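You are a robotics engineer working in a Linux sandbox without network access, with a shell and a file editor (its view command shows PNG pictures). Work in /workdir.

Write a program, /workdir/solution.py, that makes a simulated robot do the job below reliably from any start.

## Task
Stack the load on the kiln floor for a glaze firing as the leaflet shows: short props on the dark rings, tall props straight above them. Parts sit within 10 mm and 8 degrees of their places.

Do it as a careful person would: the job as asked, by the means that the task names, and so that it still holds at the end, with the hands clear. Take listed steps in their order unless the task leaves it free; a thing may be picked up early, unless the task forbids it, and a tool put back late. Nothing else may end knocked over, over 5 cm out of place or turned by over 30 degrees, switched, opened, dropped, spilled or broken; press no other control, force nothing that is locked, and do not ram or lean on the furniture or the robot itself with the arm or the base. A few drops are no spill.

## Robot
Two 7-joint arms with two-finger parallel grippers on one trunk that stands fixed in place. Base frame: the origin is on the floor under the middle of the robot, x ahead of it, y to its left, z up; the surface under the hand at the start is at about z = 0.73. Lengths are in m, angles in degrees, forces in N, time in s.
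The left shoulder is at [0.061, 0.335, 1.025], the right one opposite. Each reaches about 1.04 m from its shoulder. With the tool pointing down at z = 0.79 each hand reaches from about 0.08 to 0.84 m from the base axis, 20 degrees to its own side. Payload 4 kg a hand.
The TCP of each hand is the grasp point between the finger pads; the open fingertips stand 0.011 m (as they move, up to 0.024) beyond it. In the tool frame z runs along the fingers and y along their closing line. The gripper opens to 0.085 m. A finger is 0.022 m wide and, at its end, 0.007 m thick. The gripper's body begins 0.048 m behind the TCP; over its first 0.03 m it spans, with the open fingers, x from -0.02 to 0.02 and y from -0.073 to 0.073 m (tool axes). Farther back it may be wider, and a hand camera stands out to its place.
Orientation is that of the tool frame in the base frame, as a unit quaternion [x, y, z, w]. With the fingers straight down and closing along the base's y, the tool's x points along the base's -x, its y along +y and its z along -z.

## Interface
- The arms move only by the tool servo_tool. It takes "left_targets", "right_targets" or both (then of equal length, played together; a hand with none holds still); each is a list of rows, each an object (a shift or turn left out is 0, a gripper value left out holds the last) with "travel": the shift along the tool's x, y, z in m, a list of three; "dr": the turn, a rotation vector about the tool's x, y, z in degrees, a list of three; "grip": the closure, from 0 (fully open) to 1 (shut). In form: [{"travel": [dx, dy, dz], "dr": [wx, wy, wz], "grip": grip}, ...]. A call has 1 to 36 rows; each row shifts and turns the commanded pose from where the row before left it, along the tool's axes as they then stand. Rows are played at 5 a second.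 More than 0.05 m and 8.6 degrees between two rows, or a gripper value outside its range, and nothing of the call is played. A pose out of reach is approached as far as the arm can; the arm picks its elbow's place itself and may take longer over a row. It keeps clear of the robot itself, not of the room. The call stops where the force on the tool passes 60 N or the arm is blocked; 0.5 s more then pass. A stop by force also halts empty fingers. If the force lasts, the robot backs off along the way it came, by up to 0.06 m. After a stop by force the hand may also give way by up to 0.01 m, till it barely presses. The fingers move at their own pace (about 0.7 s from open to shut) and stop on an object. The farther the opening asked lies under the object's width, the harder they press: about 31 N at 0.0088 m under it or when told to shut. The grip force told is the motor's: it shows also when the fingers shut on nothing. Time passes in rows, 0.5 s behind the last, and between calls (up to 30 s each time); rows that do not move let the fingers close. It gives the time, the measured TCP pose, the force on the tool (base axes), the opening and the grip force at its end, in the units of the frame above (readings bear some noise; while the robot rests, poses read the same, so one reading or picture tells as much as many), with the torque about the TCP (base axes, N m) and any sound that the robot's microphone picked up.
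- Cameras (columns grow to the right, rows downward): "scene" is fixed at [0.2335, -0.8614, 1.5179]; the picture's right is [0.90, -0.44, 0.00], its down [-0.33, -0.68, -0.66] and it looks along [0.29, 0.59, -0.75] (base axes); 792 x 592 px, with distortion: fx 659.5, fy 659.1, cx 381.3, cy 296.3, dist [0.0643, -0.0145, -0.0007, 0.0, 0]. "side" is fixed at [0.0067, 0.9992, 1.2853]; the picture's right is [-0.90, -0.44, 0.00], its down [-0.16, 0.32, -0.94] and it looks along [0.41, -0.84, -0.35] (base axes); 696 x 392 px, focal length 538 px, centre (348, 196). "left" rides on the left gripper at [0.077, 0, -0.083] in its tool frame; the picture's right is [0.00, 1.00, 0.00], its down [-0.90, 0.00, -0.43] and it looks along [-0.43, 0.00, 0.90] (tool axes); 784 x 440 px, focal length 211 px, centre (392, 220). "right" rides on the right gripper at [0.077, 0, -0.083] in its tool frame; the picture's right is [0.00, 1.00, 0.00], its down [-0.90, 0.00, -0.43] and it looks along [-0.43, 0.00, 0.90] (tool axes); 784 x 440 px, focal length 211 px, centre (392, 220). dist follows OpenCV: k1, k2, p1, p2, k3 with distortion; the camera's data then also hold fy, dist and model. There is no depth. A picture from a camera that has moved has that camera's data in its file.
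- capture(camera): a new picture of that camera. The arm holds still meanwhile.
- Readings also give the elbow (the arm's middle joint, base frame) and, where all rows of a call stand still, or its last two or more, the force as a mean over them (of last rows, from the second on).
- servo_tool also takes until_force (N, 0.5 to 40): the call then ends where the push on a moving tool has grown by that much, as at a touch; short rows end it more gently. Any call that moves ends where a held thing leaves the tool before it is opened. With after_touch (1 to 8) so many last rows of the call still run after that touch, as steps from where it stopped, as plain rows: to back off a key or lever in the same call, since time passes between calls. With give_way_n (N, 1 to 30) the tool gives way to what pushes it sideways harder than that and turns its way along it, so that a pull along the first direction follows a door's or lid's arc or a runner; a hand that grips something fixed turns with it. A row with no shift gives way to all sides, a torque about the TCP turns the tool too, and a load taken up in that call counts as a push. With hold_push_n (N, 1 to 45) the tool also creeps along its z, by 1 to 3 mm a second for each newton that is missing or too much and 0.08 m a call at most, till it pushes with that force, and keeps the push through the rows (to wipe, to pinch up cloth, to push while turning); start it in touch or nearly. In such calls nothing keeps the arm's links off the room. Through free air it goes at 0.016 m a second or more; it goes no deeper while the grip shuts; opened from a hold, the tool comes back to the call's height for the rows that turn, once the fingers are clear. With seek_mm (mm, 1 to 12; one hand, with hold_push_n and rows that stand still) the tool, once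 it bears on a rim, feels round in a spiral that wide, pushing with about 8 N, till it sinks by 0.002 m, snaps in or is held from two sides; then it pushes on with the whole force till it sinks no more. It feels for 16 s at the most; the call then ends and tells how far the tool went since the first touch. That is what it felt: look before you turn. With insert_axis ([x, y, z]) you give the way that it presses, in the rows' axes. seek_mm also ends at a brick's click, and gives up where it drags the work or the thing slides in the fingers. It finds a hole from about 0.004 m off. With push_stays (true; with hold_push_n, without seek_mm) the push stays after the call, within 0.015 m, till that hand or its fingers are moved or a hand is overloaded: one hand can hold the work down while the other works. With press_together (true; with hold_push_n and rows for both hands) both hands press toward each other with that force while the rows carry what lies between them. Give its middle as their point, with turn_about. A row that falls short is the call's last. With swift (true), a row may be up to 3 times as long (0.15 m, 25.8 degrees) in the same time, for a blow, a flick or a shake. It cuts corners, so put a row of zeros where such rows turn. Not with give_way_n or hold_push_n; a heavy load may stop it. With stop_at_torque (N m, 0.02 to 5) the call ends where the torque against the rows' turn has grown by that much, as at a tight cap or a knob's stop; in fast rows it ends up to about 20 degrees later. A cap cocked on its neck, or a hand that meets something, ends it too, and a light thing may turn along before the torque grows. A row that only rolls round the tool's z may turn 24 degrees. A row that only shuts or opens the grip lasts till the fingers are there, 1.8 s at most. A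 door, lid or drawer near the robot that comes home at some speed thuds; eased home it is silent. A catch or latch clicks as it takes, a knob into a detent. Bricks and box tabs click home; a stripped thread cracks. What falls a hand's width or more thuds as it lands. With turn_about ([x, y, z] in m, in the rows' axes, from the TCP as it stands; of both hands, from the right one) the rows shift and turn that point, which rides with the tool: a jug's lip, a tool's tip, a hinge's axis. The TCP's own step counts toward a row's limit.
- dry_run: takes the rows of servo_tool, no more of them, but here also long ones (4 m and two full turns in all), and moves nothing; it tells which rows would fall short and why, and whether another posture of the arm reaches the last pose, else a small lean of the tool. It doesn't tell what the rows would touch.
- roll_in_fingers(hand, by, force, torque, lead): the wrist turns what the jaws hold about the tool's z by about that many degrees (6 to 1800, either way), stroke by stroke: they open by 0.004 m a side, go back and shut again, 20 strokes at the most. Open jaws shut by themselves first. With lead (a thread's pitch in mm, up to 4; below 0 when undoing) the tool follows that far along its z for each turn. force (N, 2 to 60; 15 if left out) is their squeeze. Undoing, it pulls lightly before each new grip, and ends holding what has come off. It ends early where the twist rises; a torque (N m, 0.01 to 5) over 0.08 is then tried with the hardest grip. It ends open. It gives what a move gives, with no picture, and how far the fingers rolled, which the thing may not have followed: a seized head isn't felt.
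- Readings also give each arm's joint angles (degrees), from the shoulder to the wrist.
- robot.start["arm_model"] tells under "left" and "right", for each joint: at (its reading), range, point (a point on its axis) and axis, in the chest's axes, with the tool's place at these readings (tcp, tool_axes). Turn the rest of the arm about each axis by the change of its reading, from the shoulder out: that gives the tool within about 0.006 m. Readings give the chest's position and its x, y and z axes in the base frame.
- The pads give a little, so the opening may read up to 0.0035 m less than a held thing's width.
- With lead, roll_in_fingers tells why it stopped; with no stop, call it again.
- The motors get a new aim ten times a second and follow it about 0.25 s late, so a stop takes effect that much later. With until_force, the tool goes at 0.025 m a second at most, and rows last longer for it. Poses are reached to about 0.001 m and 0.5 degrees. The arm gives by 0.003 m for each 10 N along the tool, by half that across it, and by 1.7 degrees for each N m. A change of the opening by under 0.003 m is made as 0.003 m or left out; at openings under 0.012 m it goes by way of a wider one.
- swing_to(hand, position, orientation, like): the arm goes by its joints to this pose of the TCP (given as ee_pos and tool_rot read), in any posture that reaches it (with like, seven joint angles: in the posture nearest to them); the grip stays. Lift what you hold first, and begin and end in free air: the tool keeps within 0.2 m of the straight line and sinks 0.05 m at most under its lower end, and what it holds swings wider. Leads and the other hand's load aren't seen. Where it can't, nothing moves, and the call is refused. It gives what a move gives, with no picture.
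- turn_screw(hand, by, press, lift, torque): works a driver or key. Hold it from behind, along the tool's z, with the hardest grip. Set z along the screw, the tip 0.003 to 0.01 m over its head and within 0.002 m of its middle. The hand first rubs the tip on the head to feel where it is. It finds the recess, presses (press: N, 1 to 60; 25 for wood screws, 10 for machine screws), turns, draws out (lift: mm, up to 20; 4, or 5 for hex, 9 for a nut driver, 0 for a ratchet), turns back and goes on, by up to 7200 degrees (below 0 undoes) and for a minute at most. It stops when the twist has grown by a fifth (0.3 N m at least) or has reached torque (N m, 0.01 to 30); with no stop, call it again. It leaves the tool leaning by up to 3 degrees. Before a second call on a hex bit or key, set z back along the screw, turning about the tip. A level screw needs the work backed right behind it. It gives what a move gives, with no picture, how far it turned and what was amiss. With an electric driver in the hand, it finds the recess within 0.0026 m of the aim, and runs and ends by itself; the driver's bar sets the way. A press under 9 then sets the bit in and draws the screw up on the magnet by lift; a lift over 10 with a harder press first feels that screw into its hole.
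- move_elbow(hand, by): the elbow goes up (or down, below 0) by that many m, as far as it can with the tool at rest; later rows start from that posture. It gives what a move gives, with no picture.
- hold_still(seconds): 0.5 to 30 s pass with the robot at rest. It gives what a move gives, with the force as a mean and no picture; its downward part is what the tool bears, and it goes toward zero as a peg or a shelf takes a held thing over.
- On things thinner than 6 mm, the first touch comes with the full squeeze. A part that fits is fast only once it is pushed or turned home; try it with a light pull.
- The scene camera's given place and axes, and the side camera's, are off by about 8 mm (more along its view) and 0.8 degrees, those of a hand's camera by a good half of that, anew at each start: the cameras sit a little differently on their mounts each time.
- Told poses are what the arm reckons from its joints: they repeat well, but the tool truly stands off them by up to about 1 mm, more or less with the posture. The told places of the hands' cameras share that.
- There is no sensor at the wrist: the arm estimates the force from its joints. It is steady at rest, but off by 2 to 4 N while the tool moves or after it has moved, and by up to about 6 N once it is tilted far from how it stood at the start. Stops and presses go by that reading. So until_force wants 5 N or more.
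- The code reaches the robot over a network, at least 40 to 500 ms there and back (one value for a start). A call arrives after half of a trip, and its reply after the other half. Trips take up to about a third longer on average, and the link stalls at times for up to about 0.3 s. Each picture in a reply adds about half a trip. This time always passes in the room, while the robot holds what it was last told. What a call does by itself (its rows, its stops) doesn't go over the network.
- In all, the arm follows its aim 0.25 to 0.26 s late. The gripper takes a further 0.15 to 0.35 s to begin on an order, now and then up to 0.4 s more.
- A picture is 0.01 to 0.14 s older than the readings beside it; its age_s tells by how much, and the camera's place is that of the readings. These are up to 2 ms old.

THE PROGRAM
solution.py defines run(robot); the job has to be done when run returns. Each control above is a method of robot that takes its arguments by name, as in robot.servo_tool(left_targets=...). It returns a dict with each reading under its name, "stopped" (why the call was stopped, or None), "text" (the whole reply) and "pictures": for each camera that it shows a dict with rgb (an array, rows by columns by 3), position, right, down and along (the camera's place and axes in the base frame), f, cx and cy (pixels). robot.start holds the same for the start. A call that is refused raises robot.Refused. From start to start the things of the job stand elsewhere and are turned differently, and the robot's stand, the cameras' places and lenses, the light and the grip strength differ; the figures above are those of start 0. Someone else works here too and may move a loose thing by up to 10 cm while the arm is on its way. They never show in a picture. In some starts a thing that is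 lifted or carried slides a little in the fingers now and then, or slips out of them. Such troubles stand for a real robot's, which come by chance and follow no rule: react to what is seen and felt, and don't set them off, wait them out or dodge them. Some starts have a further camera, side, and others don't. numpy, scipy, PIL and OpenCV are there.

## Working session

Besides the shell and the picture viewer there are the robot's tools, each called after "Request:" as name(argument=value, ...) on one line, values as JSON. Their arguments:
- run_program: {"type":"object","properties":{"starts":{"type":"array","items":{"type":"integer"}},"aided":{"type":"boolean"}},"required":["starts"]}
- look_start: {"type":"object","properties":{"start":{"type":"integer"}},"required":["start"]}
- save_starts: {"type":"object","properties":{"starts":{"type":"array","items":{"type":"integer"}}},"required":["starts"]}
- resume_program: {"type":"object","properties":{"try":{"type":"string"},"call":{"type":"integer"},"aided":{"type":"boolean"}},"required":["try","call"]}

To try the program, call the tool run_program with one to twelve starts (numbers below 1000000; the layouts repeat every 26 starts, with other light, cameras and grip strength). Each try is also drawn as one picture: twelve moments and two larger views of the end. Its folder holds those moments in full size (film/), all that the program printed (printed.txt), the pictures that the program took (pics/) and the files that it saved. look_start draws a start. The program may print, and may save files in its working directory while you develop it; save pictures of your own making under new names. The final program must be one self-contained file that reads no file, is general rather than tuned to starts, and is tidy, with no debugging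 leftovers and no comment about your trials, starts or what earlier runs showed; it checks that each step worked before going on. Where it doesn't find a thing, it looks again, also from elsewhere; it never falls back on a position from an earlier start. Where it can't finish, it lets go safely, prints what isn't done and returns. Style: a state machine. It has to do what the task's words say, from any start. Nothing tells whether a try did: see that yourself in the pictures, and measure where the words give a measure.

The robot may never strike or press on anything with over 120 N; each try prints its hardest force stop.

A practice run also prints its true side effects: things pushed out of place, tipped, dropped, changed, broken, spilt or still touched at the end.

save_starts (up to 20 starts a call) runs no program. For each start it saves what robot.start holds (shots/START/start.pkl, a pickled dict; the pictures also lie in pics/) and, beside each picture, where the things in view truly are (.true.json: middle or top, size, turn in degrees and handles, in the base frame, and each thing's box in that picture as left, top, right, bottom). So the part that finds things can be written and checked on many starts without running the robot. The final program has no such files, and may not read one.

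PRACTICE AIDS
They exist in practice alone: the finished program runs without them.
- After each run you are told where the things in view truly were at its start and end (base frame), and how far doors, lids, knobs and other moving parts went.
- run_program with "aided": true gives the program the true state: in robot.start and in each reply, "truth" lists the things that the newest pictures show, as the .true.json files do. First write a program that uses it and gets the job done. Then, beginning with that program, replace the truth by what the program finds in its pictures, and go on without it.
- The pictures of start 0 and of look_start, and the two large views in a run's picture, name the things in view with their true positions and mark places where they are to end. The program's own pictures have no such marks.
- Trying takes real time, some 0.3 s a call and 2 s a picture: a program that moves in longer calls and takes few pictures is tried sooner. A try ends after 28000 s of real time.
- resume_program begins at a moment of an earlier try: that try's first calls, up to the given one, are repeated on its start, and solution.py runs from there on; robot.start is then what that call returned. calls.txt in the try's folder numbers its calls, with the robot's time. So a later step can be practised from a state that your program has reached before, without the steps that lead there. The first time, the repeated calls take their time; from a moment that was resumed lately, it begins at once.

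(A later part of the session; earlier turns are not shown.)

Request:
run_program(starts=[3,4,13,15,1,2,7,9,10,12], aided=true)

```text
start 3: the program ran to its end; ended at 950 s after 444 calls; force stops 0; side effects: none; picture: runs/015_start3/film.png
truly, at the start (base frame, m): kiln floor middle [0.413, -0.05, 0.761], turned -90.0 degrees; short kiln prop middle [0.222, 0.233, 0.76], turned 0.0 degrees; short kiln prop middle [0.391, 0.391, 0.743], turned -2.0 degrees; short kiln prop middle [0.254, 0.172, 0.76], turned 73.0 degrees; vented kiln batt middle [0.455, 0.205, 0.751], turned -90.0 degrees; tall kiln prop middle [0.267, -0.298, 0.77], turned 98.0 degrees; tall kiln prop middle [0.24, -0.488, 0.743], turned 180.0 degrees; tall kiln prop middle [0.238, -0.347, 0.77], turned -24.0 degrees; vented kiln batt middle [0.455, -0.305, 0.751], turned -90.0 degrees; salt dish middle [0.309, 0.33, 0.752], turned -116.0 degrees; small tumbler middle [0.333, -0.352, 0.764], turned -9.0 degrees; salt dish middle [0.33, 0.225, 0.752], turned -90.0 degrees; small tumbler middle [0.43, -0.496, 0.749], turned -5.0 degrees; cone pack middle [0.25, 0.12, 0.756], turned -90.0 degrees; egg cup middle [0.319, -0.293, 0.76], turned -170.0 degrees; little jar middle [0.331, 0.158, 0.76], turned 0.0 degrees
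truly, at the end (base frame, m): kiln floor middle [0.413, -0.05, 0.761], turned -90.0 degrees; short kiln prop middle [0.374, -0.116, 0.805], turned 32.0 degrees; short kiln prop middle [0.469, -0.049, 0.805], turned 80.0 degrees; short kiln prop middle [0.373, 0.016, 0.805], turned -2.0 degrees; vented kiln batt middle [0.422, -0.05, 0.83], turned -90.0 degrees; tall kiln prop middle [0.374, 0.016, 0.866], turned 112.0 degrees; tall kiln prop middle [0.467, -0.051, 0.866], turned 27.0 degrees; tall kiln prop middle [0.374, -0.116, 0.866], turned -40.0 degrees; vented kiln batt middle [0.421, -0.05, 0.901], turned -90.0 degrees; salt dish middle [0.45, -0.107, 0.797], turned -56.0 degrees; small tumbler middle [0.449, 0.008, 0.86], turned -70.0 degrees; salt dish middle [0.449, 0.008, 0.797], turned -75.0 degrees; small tumbler middle [0.449, -0.107, 0.86], turned -178.0 degrees; cone pack middle [0.38, -0.05, 0.801], turned -90.0 degrees; egg cup middle [0.379, -0.049, 0.856], turned -21.0 degrees; little jar middle [0.448, 0.008, 0.927], turned -120.0 degrees
The load is stacked.
t 950 calls 444 pics 159 real 745 cpu 61

start 4: the program did not end by itself; ended at 127 s after 51 calls; force stops 0; side effects: none; picture: runs/015_start4/film.png
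truly, at the start (base frame, m): kiln floor middle [0.413, -0.05, 0.761], turned -90.0 degrees; short kiln prop middle [0.229, 0.315, 0.76], turned -104.0 degrees; short kiln prop middle [0.24, 0.265, 0.76], turned 42.0 degrees; short kiln prop middle [0.25, 0.19, 0.76], turned -90.0 degrees; vented kiln batt middle [0.455, 0.205, 0.751], turned -90.0 degrees; tall kiln prop middle [0.353, -0.318, 0.77], turned -115.0 degrees; tall kiln prop middle [0.258, -0.448, 0.77], turned 62.0 degrees; tall kiln prop middle [0.264, -0.348, 0.77], turned -123.0 degrees; vented kiln batt middle [0.455, -0.305, 0.751], turned -90.0 degrees; salt dish middle [0.389, 0.359, 0.749], turned -15.0 degrees; small tumbler middle [0.362, -0.502, 0.749], turned 4.0 degrees; salt dish middle [0.329, 0.242, 0.752], turned 72.0 degrees; small tumbler middle [0.405, -0.494, 0.749], turned 173.0 degrees; cone pack middle [0.238, 0.112, 0.756], turned -47.0 degrees; egg cup middle [0.24, -0.287, 0.76], turned -151.0 degrees; little jar middle [0.33, 0.14, 0.76], turned -90.0 degrees
truly, at the end (base frame, m): kiln floor middle [0.413, -0.05, 0.761], turned -90.0 degrees; short kiln prop middle [0.229, 0.315, 0.76], turned -104.0 degrees; short kiln prop middle [0.24, 0.265, 0.76], turned 42.0 degrees; short kiln prop middle [0.25, 0.19, 0.76], turned -90.0 degrees; vented kiln batt middle [0.455, 0.205, 0.751], turned -90.0 degrees; tall kiln prop middle [0.353, -0.318, 0.77], turned -115.0 degrees; tall kiln prop middle [0.258, -0.448, 0.77], turned 62.0 degrees; tall kiln prop middle [0.264, -0.348, 0.77], turned -123.0 degrees; vented kiln batt middle [0.455, -0.305, 0.751], turned -90.0 degrees; salt dish middle [0.389, 0.359, 0.749], turned -15.0 degrees; small tumbler middle [0.362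, -0.502, 0.749], turned 4.0 degrees; salt dish middle [0.329, 0.242, 0.752], turned 72.0 degrees; small tumbler middle [0.405, -0.494, 0.749], turned 173.0 degrees; cone pack middle [0.238, 0.112, 0.756], turned -47.0 degrees; egg cup middle [0.24, -0.287, 0.76], turned -151.0 degrees; little jar middle [0.33, 0.14, 0.76], turned -90.0 degrees

start 13: the program ran to its end; ended at 787 s after 425 calls; force stops 0; side effects: none; picture: runs/015_start13/film.png
truly, at the start (base frame, m): kiln floor middle [0.463, 0.05, 0.761], turned -90.0 degrees; short kiln prop middle [0.438, 0.479, 0.743], turned -180.0 degrees; short kiln prop middle [0.382, 0.449, 0.76], turned 42.0 degrees; short kiln prop middle [0.282, 0.292, 0.76], turned 176.0 degrees; vented kiln batt middle [0.505, 0.305, 0.751], turned -90.0 degrees; tall kiln prop middle [0.528, -0.392, 0.761], turned -5.0 degrees; tall kiln prop middle [0.439, -0.325, 0.77], turned -27.0 degrees; tall kiln prop middle [0.641, -0.223, 0.743], turned -94.0 degrees; vented kiln batt middle [0.505, -0.205, 0.751], turned -90.0 degrees; salt dish middle [0.318, 0.412, 0.752], turned 180.0 degrees; small tumbler middle [0.422, -0.417, 0.755], turned 3.0 degrees; salt dish middle [0.38, 0.325, 0.752], turned -90.0 degrees; small tumbler middle [0.34, -0.199, 0.764], turned 52.0 degrees; cone pack middle [0.269, -0.007, 0.756], turned -151.0 degrees; egg cup middle [0.342, -0.312, 0.76], turned -21.0 degrees; little jar middle [0.38, 0.24, 0.76], turned -90.0 degrees
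truly, at the end (base frame, m): kiln floor middle [0.463, 0.05, 0.761], turned -90.0 degrees; short kiln prop middle [0.517, 0.049, 0.805], turned 3.0 degrees; short kiln prop middle [0.424, -0.015, 0.805], turned -92.0 degrees; short kiln prop middle [0.427, 0.116, 0.805], turned 85.0 degrees; vented kiln batt middle [0.471, 0.05, 0.901], turned -90.0 degrees; tall kiln prop middle [0.424, -0.015, 0.866], turned 26.0 degrees; tall kiln prop middle [0.422, 0.115, 0.866], turned 33.0 degrees; tall kiln prop middle [0.519, 0.052, 0.866], turned -48.0 degrees; vented kiln batt middle [0.471, 0.05, 0.83], turned -90.0 degrees; salt dish middle [0.498, -0.009, 0.797], turned -135.0 degrees; small tumbler middle [0.499, -0.008, 0.86], turned -57.0 degrees; salt dish middle [0.498, 0.108, 0.797], turned 165.0 degrees; small tumbler middle [0.5, 0.107, 0.86], turned -40.0 degrees; cone pack middle [0.428, 0.05, 0.801], turned -90.0 degrees; egg cup middle [0.429, 0.05, 0.856], turned 100.0 degrees; little jar middle [0.498, 0.107, 0.927], turned -15.0 degrees
The load is stacked.
t 787 calls 425 pics 153 real 623 cpu 54

start 15: the program ran to its end; ended at 929 s after 446 calls; force stops 0; side effects: none; picture: runs/015_start15/film.png
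truly, at the start (base frame, m): kiln floor middle [0.566, 0.051, 0.761], turned -90.0 degrees; short kiln prop middle [0.371, 0.341, 0.76], turned -20.0 degrees; short kiln prop middle [0.465, 0.477, 0.743], turned -2.0 degrees; short kiln prop middle [0.586, 0.187, 0.76], turned 91.0 degrees; vented kiln batt middle [0.606, 0.307, 0.751], turned -90.0 degrees; tall kiln prop middle [0.391, -0.285, 0.77], turned 139.0 degrees; tall kiln prop middle [0.539, -0.34, 0.77], turned -89.0 degrees; tall kiln prop middle [0.578, -0.431, 0.761], turned 54.0 degrees; vented kiln batt middle [0.61, -0.203, 0.751], turned -90.0 degrees; salt dish middle [0.503, 0.46, 0.749], turned 125.0 degrees; small tumbler middle [0.597, -0.338, 0.764], turned 62.0 degrees; salt dish middle [0.36, 0.417, 0.752], turned 119.0 degrees; small tumbler middle [0.424, -0.344, 0.764], turned -70.0 degrees; cone pack middle [0.401, 0.22, 0.756], turned -90.0 degrees; egg cup middle [0.484, -0.154, 0.76], turned -90.0 degrees; little jar middle [0.481, 0.241, 0.76], turned -90.0 degrees
truly, at the end (base frame, m): kiln floor middle [0.566, 0.051, 0.761], turned -90.0 degrees; short kiln prop middle [0.528, -0.015, 0.805], turned -124.0 degrees; short kiln prop middle [0.62, 0.052, 0.805], turned -156.0 degrees; short kiln prop middle [0.525, 0.117, 0.805], turned -148.0 degrees; vented kiln batt middle [0.574, 0.051, 0.83], turned -90.0 degrees; tall kiln prop middle [0.527, 0.117, 0.866], turned 80.0 degrees; tall kiln prop middle [0.526, -0.015, 0.866], turned -89.0 degrees; tall kiln prop middle [0.622, 0.053, 0.866], turned -139.0 degrees; vented kiln batt middle [0.573, 0.05, 0.901], turned 90.0 degrees; salt dish middle [0.601, 0.108, 0.797], turned -76.0 degrees; small tumbler middle [0.601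, 0.11, 0.86], turned -103.0 degrees; salt dish middle [0.6, -0.005, 0.797], turned -29.0 degrees; small tumbler middle [0.602, -0.006, 0.86], turned 34.0 degrees; cone pack middle [0.532, 0.05, 0.801], turned -89.0 degrees; egg cup middle [0.531, 0.052, 0.856], turned 31.0 degrees; little jar middle [0.601, 0.111, 0.927], turned -74.0 degrees
The load is stacked.
t 929 calls 446 pics 162 real 756 cpu 65

start 1: the program ran to its end; ended at 869 s after 426 calls; force stops 0; side effects: none; picture: runs/015_start1/film.png
truly, at the start (base frame, m): kiln floor middle [0.414, 0.074, 0.761], turned 6.0 degrees; short kiln prop middle [0.405, 0.486, 0.76], turned -112.0 degrees; short kiln prop middle [0.362, 0.375, 0.76], turned -98.0 degrees; short kiln prop middle [0.273, 0.32, 0.76], turned 10.0 degrees; vented kiln batt middle [0.455, 0.355, 0.751], turned -90.0 degrees; tall kiln prop middle [0.268, -0.188, 0.77], turned 166.0 degrees; tall kiln prop middle [0.245, -0.382, 0.761], turned -138.0 degrees; tall kiln prop middle [0.25, -0.14, 0.77], turned -90.0 degrees; vented kiln batt middle [0.455, -0.155, 0.751], turned -90.0 degrees; salt dish middle [0.33, 0.483, 0.752], turned 127.0 degrees; small tumbler middle [0.377, -0.344, 0.755], turned -136.0 degrees; salt dish middle [0.209, 0.46, 0.752], turned -177.0 degrees; small tumbler middle [0.333, -0.227, 0.764], turned 68.0 degrees; cone pack middle [0.215, 0.341, 0.756], turned 120.0 degrees; egg cup middle [0.35, -0.121, 0.76], turned 158.0 degrees; little jar middle [0.33, 0.29, 0.76], turned -90.0 degrees
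truly, at the end (base frame, m): kiln floor middle [0.414, 0.074, 0.761], turned 6.0 degrees; short kiln prop middle [0.408, 0.128, 0.805], turned -137.0 degrees; short kiln prop middle [0.483, 0.042, 0.805], turned 133.0 degrees; short kiln prop middle [0.354, 0.027, 0.805], turned -58.0 degrees; vented kiln batt middle [0.413, 0.082, 0.901], turned -174.0 degrees; tall kiln prop middle [0.485, 0.043, 0.866], turned -171.0 degrees; tall kiln prop middle [0.408, 0.129, 0.866], turned 169.0 degrees; tall kiln prop middle [0.353, 0.028, 0.866], turned 173.0 degrees; vented kiln batt middle [0.413, 0.082, 0.83], turned 6.0 degrees; salt dish middle [0.351, 0.104, 0.797], turned 134.0 degrees; small tumbler middle [0.467, 0.116, 0.86], turned 21.0 degrees; salt dish middle [0.467, 0.115, 0.797], turned 173.0 degrees; small tumbler middle [0.351, 0.103, 0.86], turned 121.0 degrees; cone pack middle [0.417, 0.041, 0.801], turned 6.0 degrees; egg cup middle [0.417, 0.04, 0.856], turned -165.0 degrees; little jar middle [0.351, 0.103, 0.927], turned -174.0 degrees
The load is stacked.
t 868 calls 426 pics 147 real 645 cpu 49

start 2: the program ran to its end; ended at 890 s after 461 calls; force stops 0; side effects: kiln cookie is still touched; picture: runs/015_start2/film.png
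truly, at the start (base frame, m): kiln floor middle [0.563, -0.05, 0.761], turned -90.0 degrees; short kiln prop middle [0.396, 0.343, 0.76], turned 15.0 degrees; short kiln prop middle [0.566, 0.324, 0.76], turned -154.0 degrees; short kiln prop middle [0.4, 0.19, 0.76], turned -90.0 degrees; vented kiln batt middle [0.605, 0.205, 0.751], turned -90.0 degrees; tall kiln prop middle [0.388, -0.281, 0.77], turned 106.0 degrees; tall kiln prop middle [0.4, -0.437, 0.77], turned 52.0 degrees; tall kiln prop middle [0.499, -0.47, 0.761], turned -25.0 degrees; vented kiln batt middle [0.605, -0.305, 0.751], turned -90.0 degrees; salt dish middle [0.476, 0.359, 0.749], turned -128.0 degrees; small tumbler middle [0.578, -0.434, 0.764], turned -9.0 degrees; salt dish middle [0.471, 0.253, 0.752], turned -59.0 degrees; small tumbler middle [0.48, -0.33, 0.764], turned -90.0 degrees; cone pack middle [0.383, 0.094, 0.756], turned 0.0 degrees; egg cup middle [0.48, -0.255, 0.76], turned -90.0 degrees; little jar middle [0.48, 0.14, 0.76], turned -90.0 degrees
truly, at the end (base frame, m): kiln floor middle [0.563, -0.05, 0.761], turned -90.0 degrees; short kiln prop middle [0.62, -0.049, 0.805], turned -152.0 degrees; short kiln prop middle [0.524, -0.116, 0.805], turned 116.0 degrees; short kiln prop middle [0.524, 0.016, 0.805], turned 1.0 degrees; vented kiln batt middle [0.572, -0.05, 0.83], turned -90.0 degrees; tall kiln prop middle [0.524, 0.016, 0.866], turned 14.0 degrees; tall kiln prop middle [0.524, -0.116, 0.866], turned -7.0 degrees; tall kiln prop middle [0.618, -0.05, 0.866], turned -36.0 degrees; vented kiln batt middle [0.571, -0.05, 0.901], turned -90.0 degrees; salt dish middle [0.599, -0.108, 0.797], turned 172.0 degrees; small tumbler middle [0.599, -0.107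, 0.86], turned 91.0 degrees; salt dish middle [0.6, 0.01, 0.797], turned 31.0 degrees; small tumbler middle [0.599, 0.009, 0.86], turned 106.0 degrees; cone pack middle [0.529, -0.05, 0.801], turned -91.0 degrees; egg cup middle [0.529, -0.049, 0.856], turned -60.0 degrees; little jar middle [0.599, 0.008, 0.927], turned 150.0 degrees
Halted in FIND_KILN: the left arm fell short
Halted in MAKE_ROOM: the left arm fell short
Halted in SET_DOWN: the disc has turned in the fingers
e "solution.py", line 1824, in run
    try: J.run()
         ~~~~~^^
  File "solution.py", line 1267, in run
    state = getattr(self, state.name.lower())()
  File "solution.py", line 1780, in g
    try: r = f(self)
             ~^^^^^^
  File "solution.py", line 1698, in recover
    self.planner.failures.append((arm, move.tool(move.place.part)))
                                       ~~~~~~~~~^^^^^^^^^^^^^^^^^
  File "solution.py", line 1066, in tool
    return part @ self.held.inverse()
           ~~~~~^~~~~~~~~~~~~~~~~~~~~
TypeError: unsupported operand type(s) for @: 'NoneType' and 'Pose'

t 890 calls 461 pics 167 real 658 cpu 53

start 7: the program ran to its end; ended at 1948 s after 908 calls; force stops 0; side effects: none; picture: runs/015_start7/film.png
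truly, at the start (base frame, m): kiln floor middle [0.463, 0.0, 0.761], turned -90.0 degrees; short kiln prop middle [0.327, 0.369, 0.76], turned -90.0 degrees; short kiln prop middle [0.349, 0.302, 0.76], turned 103.0 degrees; short kiln prop middle [0.433, 0.143, 0.76], turned 99.0 degrees; vented kiln batt middle [0.505, 0.255, 0.751], turned -90.0 degrees; tall kiln prop middle [0.435, -0.466, 0.761], turned 128.0 degrees; tall kiln prop middle [0.293, -0.386, 0.77], turned -115.0 degrees; tall kiln prop middle [0.303, -0.299, 0.77], turned -179.0 degrees; vented kiln batt middle [0.505, -0.255, 0.751], turned -90.0 degrees; salt dish middle [0.469, 0.408, 0.75], turned 9.0 degrees; small tumbler middle [0.434, -0.417, 0.759], turned 178.0 degrees; salt dish middle [0.39, 0.396, 0.752], turned 97.0 degrees; small tumbler middle [0.38, -0.28, 0.764], turned -90.0 degrees; cone pack middle [0.271, 0.173, 0.756], turned 82.0 degrees; egg cup middle [0.38, -0.205, 0.76], turned -90.0 degrees; little jar middle [0.344, 0.168, 0.76], turned -123.0 degrees
truly, at the end (base frame, m): kiln floor middle [0.463, 0.0, 0.761], turned -90.0 degrees; short kiln prop middle [0.519, 0.0, 0.805], turned -44.0 degrees; short kiln prop middle [0.422, -0.066, 0.805], turned -3.0 degrees; short kiln prop middle [0.424, 0.067, 0.805], turned 10.0 degrees; vented kiln batt middle [0.472, 0.0, 0.83], turned -90.0 degrees; tall kiln prop middle [0.517, 0.0, 0.866], turned 36.0 degrees; tall kiln prop middle [0.425, -0.067, 0.866], turned 19.0 degrees; tall kiln prop middle [0.425, 0.066, 0.866], turned -180.0 degrees; vented kiln batt middle [0.471, 0.001, 0.901], turned -90.0 degrees; salt dish middle [0.5, 0.057, 0.797], turned -122.0 degrees; small tumbler middle [0.502, -0.057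, 0.86], turned 26.0 degrees; salt dish middle [0.501, -0.057, 0.797], turned 141.0 degrees; small tumbler middle [0.5, 0.059, 0.86], turned -165.0 degrees; cone pack middle [0.429, 0.001, 0.801], turned -89.0 degrees; egg cup middle [0.429, 0.002, 0.856], turned -75.0 degrees; little jar middle [0.501, 0.06, 0.927], turned -74.0 degrees
Can't go on: too many tries at moves
Not done: step 8 disc
t 1948 calls 908 pics 321 real 1367 cpu 101

start 9: the program ran to its end; ended at 872 s after 422 calls; force stops 0; side effects: none; picture: runs/015_start9/film.png
truly, at the start (base frame, m): kiln floor middle [0.515, -0.086, 0.761], turned 90.0 degrees; short kiln prop middle [0.308, 0.191, 0.76], turned 75.0 degrees; short kiln prop middle [0.307, 0.142, 0.76], turned 68.0 degrees; short kiln prop middle [0.35, 0.19, 0.76], turned -90.0 degrees; vented kiln batt middle [0.555, 0.205, 0.751], turned -90.0 degrees; tall kiln prop middle [0.449, -0.234, 0.77], turned 64.0 degrees; tall kiln prop middle [0.354, -0.502, 0.743], turned 178.0 degrees; tall kiln prop middle [0.362, -0.302, 0.77], turned 104.0 degrees; vented kiln batt middle [0.555, -0.305, 0.751], turned -90.0 degrees; salt dish middle [0.409, 0.312, 0.752], turned 159.0 degrees; small tumbler middle [0.436, -0.481, 0.755], turned -179.0 degrees; salt dish middle [0.444, 0.205, 0.752], turned -167.0 degrees; small tumbler middle [0.445, -0.298, 0.764], turned 95.0 degrees; cone pack middle [0.568, 0.069, 0.756], turned -105.0 degrees; egg cup middle [0.529, -0.443, 0.76], turned 54.0 degrees; little jar middle [0.437, 0.108, 0.76], turned -30.0 degrees
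truly, at the end (base frame, m): kiln floor middle [0.515, -0.086, 0.761], turned 90.0 degrees; short kiln prop middle [0.46, -0.087, 0.805], turned -103.0 degrees; short kiln prop middle [0.553, -0.153, 0.805], turned -128.0 degrees; short kiln prop middle [0.555, -0.021, 0.805], turned 0.0 degrees; vented kiln batt middle [0.507, -0.086, 0.901], turned -90.0 degrees; tall kiln prop middle [0.554, -0.153, 0.866], turned -132.0 degrees; tall kiln prop middle [0.459, -0.085, 0.866], turned -79.0 degrees; tall kiln prop middle [0.553, -0.02, 0.866], turned -107.0 degrees; vented kiln batt middle [0.508, -0.086, 0.83], turned -91.0 degrees; salt dish middle [0.479, -0.027, 0.797], turned 40.0 degrees; small tumbler middle [0.479, -0.028, 0.86], turned 136.0 degrees; salt dish middle [0.48, -0.144, 0.797], turned 12.0 degrees; small tumbler middle [0.48, -0.145, 0.86], turned 111.0 degrees; egg cup middle [0.55, -0.087, 0.856], turned -20.0 degrees; little jar middle [0.479, -0.144, 0.927], turned -76.0 degrees; little jar lid middle [0.479, -0.145, 0.955], turned 6.0 degrees
The load is stacked.
t 872 calls 422 pics 150 real 701 cpu 51

start 10: the program ran to its end; ended at 1190 s after 513 calls; force stops 0; side effects: none; picture: runs/015_start10/film.png
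truly, at the start (base frame, m): kiln floor middle [0.513, 0.0, 0.761], turned -90.0 degrees; short kiln prop middle [0.309, 0.369, 0.76], turned 101.0 degrees; short kiln prop middle [0.557, 0.383, 0.76], turned -49.0 degrees; short kiln prop middle [0.35, 0.24, 0.76], turned -90.0 degrees; vented kiln batt middle [0.555, 0.255, 0.751], turned -90.0 degrees; tall kiln prop middle [0.513, -0.443, 0.743], turned 1.0 degrees; tall kiln prop middle [0.376, -0.456, 0.761], turned -111.0 degrees; tall kiln prop middle [0.437, -0.328, 0.77], turned 3.0 degrees; vented kiln batt middle [0.555, -0.255, 0.751], turned -90.0 degrees; salt dish middle [0.475, 0.41, 0.749], turned 162.0 degrees; small tumbler middle [0.463, -0.449, 0.749], turned -176.0 degrees; salt dish middle [0.43, 0.275, 0.752], turned -90.0 degrees; small tumbler middle [0.43, -0.28, 0.764], turned -90.0 degrees; cone pack middle [0.447, 0.223, 0.756], turned 1.0 degrees; egg cup middle [0.392, -0.191, 0.76], turned 81.0 degrees; little jar middle [0.415, 0.168, 0.76], turned 8.0 degrees
truly, at the end (base frame, m): kiln floor middle [0.513, 0.0, 0.761], turned -90.0 degrees; short kiln prop middle [0.567, 0.0, 0.805], turned -57.0 degrees; short kiln prop middle [0.473, -0.065, 0.805], turned -154.0 degrees; short kiln prop middle [0.473, 0.064, 0.805], turned 177.0 degrees; vented kiln batt middle [0.522, 0.001, 0.901], turned -90.0 degrees; tall kiln prop middle [0.567, -0.001, 0.866], turned 21.0 degrees; tall kiln prop middle [0.472, -0.066, 0.866], turned 38.0 degrees; tall kiln prop middle [0.473, 0.066, 0.866], turned -102.0 degrees; vented kiln batt middle [0.522, 0.0, 0.83], turned -90.0 degrees; salt dish middle [0.549, -0.058, 0.797], turned -47.0 degrees; small tumbler middle [0.549, -0.057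, 0.86], turned 66.0 degrees; salt dish middle [0.548, 0.058, 0.797], turned -31.0 degrees; small tumbler middle [0.549, 0.058, 0.86], turned -45.0 degrees; cone pack middle [0.479, 0.0, 0.801], turned -90.0 degrees; egg cup middle [0.478, 0.0, 0.856], turned -130.0 degrees; little jar middle [0.549, 0.057, 0.927], turned -81.0 degrees
Halted in GRASP: the short prop isn't between the fingers
The load is stacked.
t 1190 calls 513 pics 186 real 875 cpu 91

start 12: the program ran to its end; ended at 780 s after 406 calls; force stops 0; side effects: none; picture: runs/015_start12/film.png
truly, at the start (base frame, m): kiln floor middle [0.513, -0.05, 0.761], turned -90.0 degrees; short kiln prop middle [0.347, 0.344, 0.76], turned -6.0 degrees; short kiln prop middle [0.319, 0.258, 0.76], turned 161.0 degrees; short kiln prop middle [0.35, 0.19, 0.76], turned -90.0 degrees; vented kiln batt middle [0.555, 0.205, 0.751], turned -90.0 degrees; tall kiln prop middle [0.389, -0.554, 0.761], turned 47.0 degrees; tall kiln prop middle [0.477, -0.526, 0.761], turned -52.0 degrees; tall kiln prop middle [0.441, -0.288, 0.77], turned 13.0 degrees; vented kiln batt middle [0.555, -0.305, 0.751], turned -90.0 degrees; salt dish middle [0.499, 0.346, 0.752], turned 48.0 degrees; small tumbler middle [0.419, -0.504, 0.749], turned -1.0 degrees; salt dish middle [0.436, 0.261, 0.752], turned -39.0 degrees; small tumbler middle [0.332, -0.43, 0.764], turned 38.0 degrees; cone pack middle [0.354, 0.137, 0.756], turned -9.0 degrees; egg cup middle [0.558, -0.432, 0.76], turned -5.0 degrees; little jar middle [0.43, 0.14, 0.76], turned -90.0 degrees
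truly, at the end (base frame, m): kiln floor middle [0.513, -0.05, 0.761], turned -90.0 degrees; short kiln prop middle [0.569, -0.049, 0.805], turned -157.0 degrees; short kiln prop middle [0.473, -0.115, 0.805], turned -3.0 degrees; short kiln prop middle [0.474, 0.017, 0.805], turned 180.0 degrees; vented kiln batt middle [0.521, -0.05, 0.83], turned -90.0 degrees; tall kiln prop middle [0.566, -0.05, 0.866], turned 151.0 degrees; tall kiln prop middle [0.474, -0.116, 0.866], turned -54.0 degrees; tall kiln prop middle [0.473, 0.016, 0.866], turned 74.0 degrees; vented kiln batt middle [0.521, -0.049, 0.901], turned -90.0 degrees; salt dish middle [0.55, -0.108, 0.797], turned 151.0 degrees; small tumbler middle [0.548, -0.107, 0.86], turned -91.0 degrees; salt dish middle [0.55, 0.008, 0.797], turned 36.0 degrees; small tumbler middle [0.55, 0.008, 0.86], turned -8.0 degrees; cone pack middle [0.479, -0.05, 0.801], turned -90.0 degrees; egg cup middle [0.48, -0.05, 0.856], turned -37.0 degrees; little jar middle [0.549, 0.008, 0.927], turned 150.0 degrees
The load is stacked.
t 780 calls 406 pics 148 real 676 cpu 50
```

```bash
cd /workdir; ls runs/015_start4; cat runs/015_start4/printed.txt | tail; tail -3 runs/015_start4/calls.txt; echo; grep -v "^    pic" runs/015_start2/log.txt | head -14 | cut -c1-330; echo ...; grep -v "^    pic" runs/015_start2/log.txt | grep -A22 "plan disc" | cut -c1-200 | head -30
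```

```text
calls.txt
film
film.png
pics
printed.txt
solution.py
49 123.2 s capture
50 126.1 s servo_tool
51 126.5 s capture

MAKE_ROOM t=0 call 0
FIND_KILN t=14 call 4
  calibrate 0.07
    call 15 servo_tool stopped: None | ['left hand out of reach, approached as far as the arm can: row 5 (row 5: joint 4, 6 at its end (1 is at the shoulder); short by 0.014 m and 1.0 degrees)', "left joints allow a turn about the tool's z of: [290.0, -60.0]"]
  !! Halted the left arm fell short
RECOVER t=44 call 15
MAKE_ROOM t=44 call 15
    call 16 servo_tool stopped: None | ['left hand out of reach, approached as far as the arm can: row 1 (row 1: joint 4, 6 at its end (1 is at the shoulder); short by 0.008 m and 0.0 degrees)', "left joints allow a turn about the tool's z of: [290.0, -60.0]"]
  !! Halted the left arm fell short
RECOVER t=45 call 16
MAKE_ROOM t=45 call 16
FIND_KILN t=56 call 20
  calibrate 0.06
  calibrate 0.07
...
  plan disc [400.4,-221.0,744.3] tilt 0 right  [598.9,-108.6,907.8] cost 2.6+0.6 lean 0/0 open 24/24 ease 11/41
APPROACH t=702 call 362
      fit recheck disc q 0.73/1.00 shown 1.0 moved [-0.9,0.1,0.0] 0.0 
      fit recheck disc q 0.77/1.00 shown 1.0 moved [-0.1,0.6,0.0] 0.0 
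GRASP t=711 call 366
      fit grasp disc q 0.76/1.00 shown 1.0 moved [0.1,0.1,0.0] 0.0 
  grip 0 off plan [-0.1,0.4,0.3] 0.2 then [-0.0,0.0,-0.2] 0.1
  gap 50.0 of 50.0 q [-2.0, 40.0, -27.0, 123.0, 41.0, 27.0, 33.0]
LIFT t=716 call 369
      fit measure_hold disc q 0.74/1.00 shown 0.8 moved [0.1,0.0,-0.7] 0.0 
  hold expected | change [0.0,0.0,0.0] 0 | now
CARRY t=718 call 371
  gap 50.0 of 50.0 q [23.0, 42.0, 1.0, 63.0, -1.0, 76.0, -97.0]
SET_DOWN t=725 call 372
      fit measure_hold disc q 0.73/1.00 shown 0.8 moved [-0.3,-0.1,-0.6] 0.0 
  hold expected | change [0.0,0.0,0.0] 0 | now
  grip 74 off plan [0.5,-0.4,-0.0] 0.2 then [0.0,-0.1,-0.2] 0.0
CHECK t=729 call 375
      fit recheck disc q 0.83/1.00 shown 1.0 moved [0.7,-0.7,0.0] 0.0 
INSPECT t=731 call 377
CHOOSE t=731 call 377
  plan jar [479.8,139.5,760.2] tilt 0 right  [598.9,7.4,907.8] cost 0.7+1.2 lean 0/0 open 24/24 ease 46/31
APPROACH t=731 call 379
--
  plan disc [599.1,-108.8,909.7] tilt 13 right  [598.9,-108.6,907.8] cost 3.8+1.7 lean 2/15 open 24/24 ease 42/43
APPROACH t=875 call 453
      fit recheck disc q 0.62/1.00 shown 0.8 moved [-0.2,1.6,0.0] 1.2 
GRASP t=883 call 455
      fit grasp disc q 0.56/1.00 shown 0.8 moved [0.4,-0.0,0.0] 0.6 
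  grip 0 off plan [0.1,-0.5,-0.3] 0.2 then [0.0,-0.0,-0.4] 0.0
```

```bash
cd /workdir; grep -v "^    pic" runs/015_start7/log.txt | sed -n '/plan disc/,$p' | grep -E "plan |disc|hold|END" | cut -c1-170 | head -64
```

```text
  plan disc [301.8,-170.3,744.3] tilt 0 left  [500.1,-57.6,907.9] cost 2.5+1.2 lean 0/0 open 24/24 ease 37/41
      fit recheck disc q 0.74/1.00 shown 1.0 moved [-0.9,0.9,0.0] 0.0 
      fit recheck disc q 0.80/1.00 shown 1.0 moved [0.5,-0.5,0.0] 0.0 
      fit grasp disc q 0.81/1.00 shown 1.0 moved [0.0,-0.4,0.0] 0.0 
  grip 0 off plan [-0.4,0.3,0.3] 0.3 then [0.1,-0.0,-0.2] 0.1
      fit measure_hold disc q 0.73/1.00 shown 0.8 moved [0.5,0.3,-0.0] 0.0 
  hold expected | change [0.0,0.0,0.0] 0 | now
      fit measure_hold disc q 0.60/1.00 shown 0.9 moved [-0.0,0.2,-0.2] 0.0 
  hold expected | change [0.0,0.3,0.5] 3 | now
  grip 74 off plan [-1.1,-0.6,0.0] 0.3 then [-0.0,0.0,-0.1] 0.1
      fit recheck disc q 0.80/1.00 shown 1.0 moved [-1.0,0.4,0.0] 0.0 
  plan jar [344.9,167.8,763.5] tilt 177 right VIA [306.0,271.4,764.9] cost 4.4+4.6 lean 48/45 open 24/24 ease 46/44
  plan jar [344.9,167.8,763.5] tilt 177 left VIA [336.0,-208.6,764.9] cost 3.4+4.2 lean 43/45 open 24/24 ease 39/37
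  grip 0 off plan [-0.9,-0.4,0.9] 0.4 then [-0.0,-0.0,-0.2] 0.0
      fit measure_hold jar q 0.52/0.53 shown 0.7 moved [-0.2,0.3,-2.9] 0.0  err[-0.4,-0.9,0.5] tilt 177/0
  hold expected err[-0.2,-1.2,3.4] tilt 177/0 | change [-0.2,0.3,-2.9] 0 | now err[-0.4,-0.9,0.5] tilt 177/0
      fit measure_hold jar q 0.51/1.00 shown 0.7 moved [0.0,-0.1,2.2] 0.0  err[0.3,0.2,0.9] tilt 90/88
  hold expected err[0.3,0.3,-1.3] tilt 90/88 | change [-1.3,0.2,4.2] 3 | now err[-1.0,0.5,2.9] tilt 92/88
  grip 72 off plan [1.9,-0.7,0.4] 0.3 then [-1.9,-0.6,0.8] 0.2
  plan jar [360.4,-209.1,763.4] tilt 90 right  [500.1,58.4,907.9] cost 2.9+4.5 lean 38/52 open 24/24 ease 42/25
  plan jar [361.6,-209.5,762.9] tilt 88 left  [500.1,58.4,907.9] cost 4.0+3.3 lean 43/45 open 24/24 ease 42/41
  grip 0 off plan [-0.6,1.0,0.1] 0.3 then [-0.2,-0.1,-0.2] 0.0
      fit measure_hold jar q 0.73/0.96 shown 0.8 moved [0.0,-0.1,-0.5] 0.0  err[2.0,-0.2,0.9] tilt 88/87
  hold expected err[2.0,-0.1,1.4] tilt 88/87 | change [0.0,0.0,0.0] 0 | now err[2.0,-0.1,1.4] tilt 88/87
      fit measure_hold jar q 0.76/1.00 shown 0.8 moved [0.6,-0.0,0.8] 0.0  err[1.3,0.9,0.1] tilt 0/1
  hold expected err[0.7,0.9,-0.7] tilt 0/1 | change [0.0,0.0,0.0] 0 | now err[0.7,0.9,-0.7] tilt 0/1
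  grip 72 off plan [-2.6,-0.9,-1.1] 0.2 then [0.1,-0.1,-0.1] 0.0
  plan vase [286.7,-99.9,771.4] tilt 0 left  [499.2,-57.2,917.9] cost 0.4+1.0 lean 0/0 open 24/24 ease 34/32
  grip 0 off plan [0.3,-0.5,0.5] 0.2 then [0.1,-0.0,-0.1] 0.0
      fit measure_hold vase q 0.62/0.91 shown 0.6 moved [-0.6,-0.4,0.9] 0.0 
  hold expected | change [0.0,0.0,0.0] 0 | now
      fit measure_hold vase q 0.64/0.97 shown 0.6 moved [-0.2,0.1,1.1] 0.0 
  hold expected | change [0.0,0.0,0.0] 0 | now
      fit set_down disc q 0.76/0.94 shown 0.7 moved [-0.8,-1.0,0.0] 0.0 
  grip 48 off plan [0.2,0.5,-0.5] 0.2 then [0.1,-0.1,-0.1] 0.0
  plan lid [305.3,95.3,753.0] tilt 0 left  [502.0,59.6,942.9] cost 2.3+2.3 lean 0/0 open 24/24 ease 12/41
  grip 0 off plan [-0.7,0.3,0.1] 0.1 then [0.0,0.0,0.0] 0.0
      fit measure_hold lid q 0.69/0.99 shown 0.5 moved [-0.2,0.1,0.1] 0.0 
  hold expected | change [0.0,0.0,0.0] 0 | now
      fit measure_hold lid q 0.64/1.00 shown 0.5 moved [0.2,-0.1,-2.1] 0.0 
  hold expected | change [0.2,-0.1,-2.1] 0 | now
  grip 39 off plan [0.3,-0.0,0.0] 0.2 then [-0.0,0.0,-0.3] 0.5
      fit review disc q 0.79/0.56 shown 1.9 moved [-0.2,1.0,-0.3] 11.1 
  plan vase [497.5,-56.8,948.8] tilt 0 left VIA [311.9,-178.6,740.9] cost 1.0+1.0 lean 0/0 open 24/24 ease 32/45
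  grip 0 off plan [-0.1,-0.2,0.0] 0.3 then [0.2,-0.1,-0.1] 0.0
      fit measure_hold vase q 0.57/1.00 shown 0.6 moved [0.1,-0.1,2.7] 0.0 
  hold expected | change [1.5,1.7,-2.3] 2 | now
      fit measure_hold vase q 0.63/0.95 shown 0.6 moved [-0.2,-0.1,-0.6] 0.0 
  hold expected | change [0.0,0.0,0.0] 0 | now
  grip 48 off plan [1.0,-0.0,0.5] 0.3 then [0.1,-0.4,-0.4] 0.5
  plan disc [498.2,-57.2,911.0] tilt 11 left  [500.1,-57.6,907.9] cost 2.7+1.1 lean 4/15 open 24/24 ease 34/51
      fit recheck disc q 0.58/1.00 shown 1.0 moved [-0.4,1.7,0.0] 0.5 
      fit grasp disc q 0.51/1.00 shown 1.0 moved [-0.6,0.3,0.0] 0.3 
  grip 0 off plan [-0.0,0.0,0.1] 0.2 then [0.1,0.1,-0.3] 0.0
      fit measure_hold disc q 0.35/1.00 shown 0.8 moved [-0.2,-0.2,1.5] 0.0 
  hold expected | change [1.5,-1.7,-4.2] 23 | now
      fit measure_hold disc q 0.53/1.00 shown 0.8 moved [0.1,0.1,-0.0] 0.0 
  hold expected | change [0.0,0.0,0.0] 0 | now
      fit measure_hold disc q 0.53/1.00 shown 0.8 moved [-0.1,-0.0,0.8] 0.0 
  hold expected | change [-0.3,0.4,4.9] 14 | now
      fit measure_hold disc q 0.56/1.00 shown 0.8 moved [0.4,0.3,-1.8] 0.0 
  hold expected | change [0.4,0.3,-1.8] 0 | now
  grip 74 off plan [0.5,-0.3,-0.8] 0.2 then [-0.0,-0.1,0.9] 0.5
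      fit recheck disc q 0.62/1.00 shown 1.0 moved [0.4,-1.0,0.0] 0.8 
```

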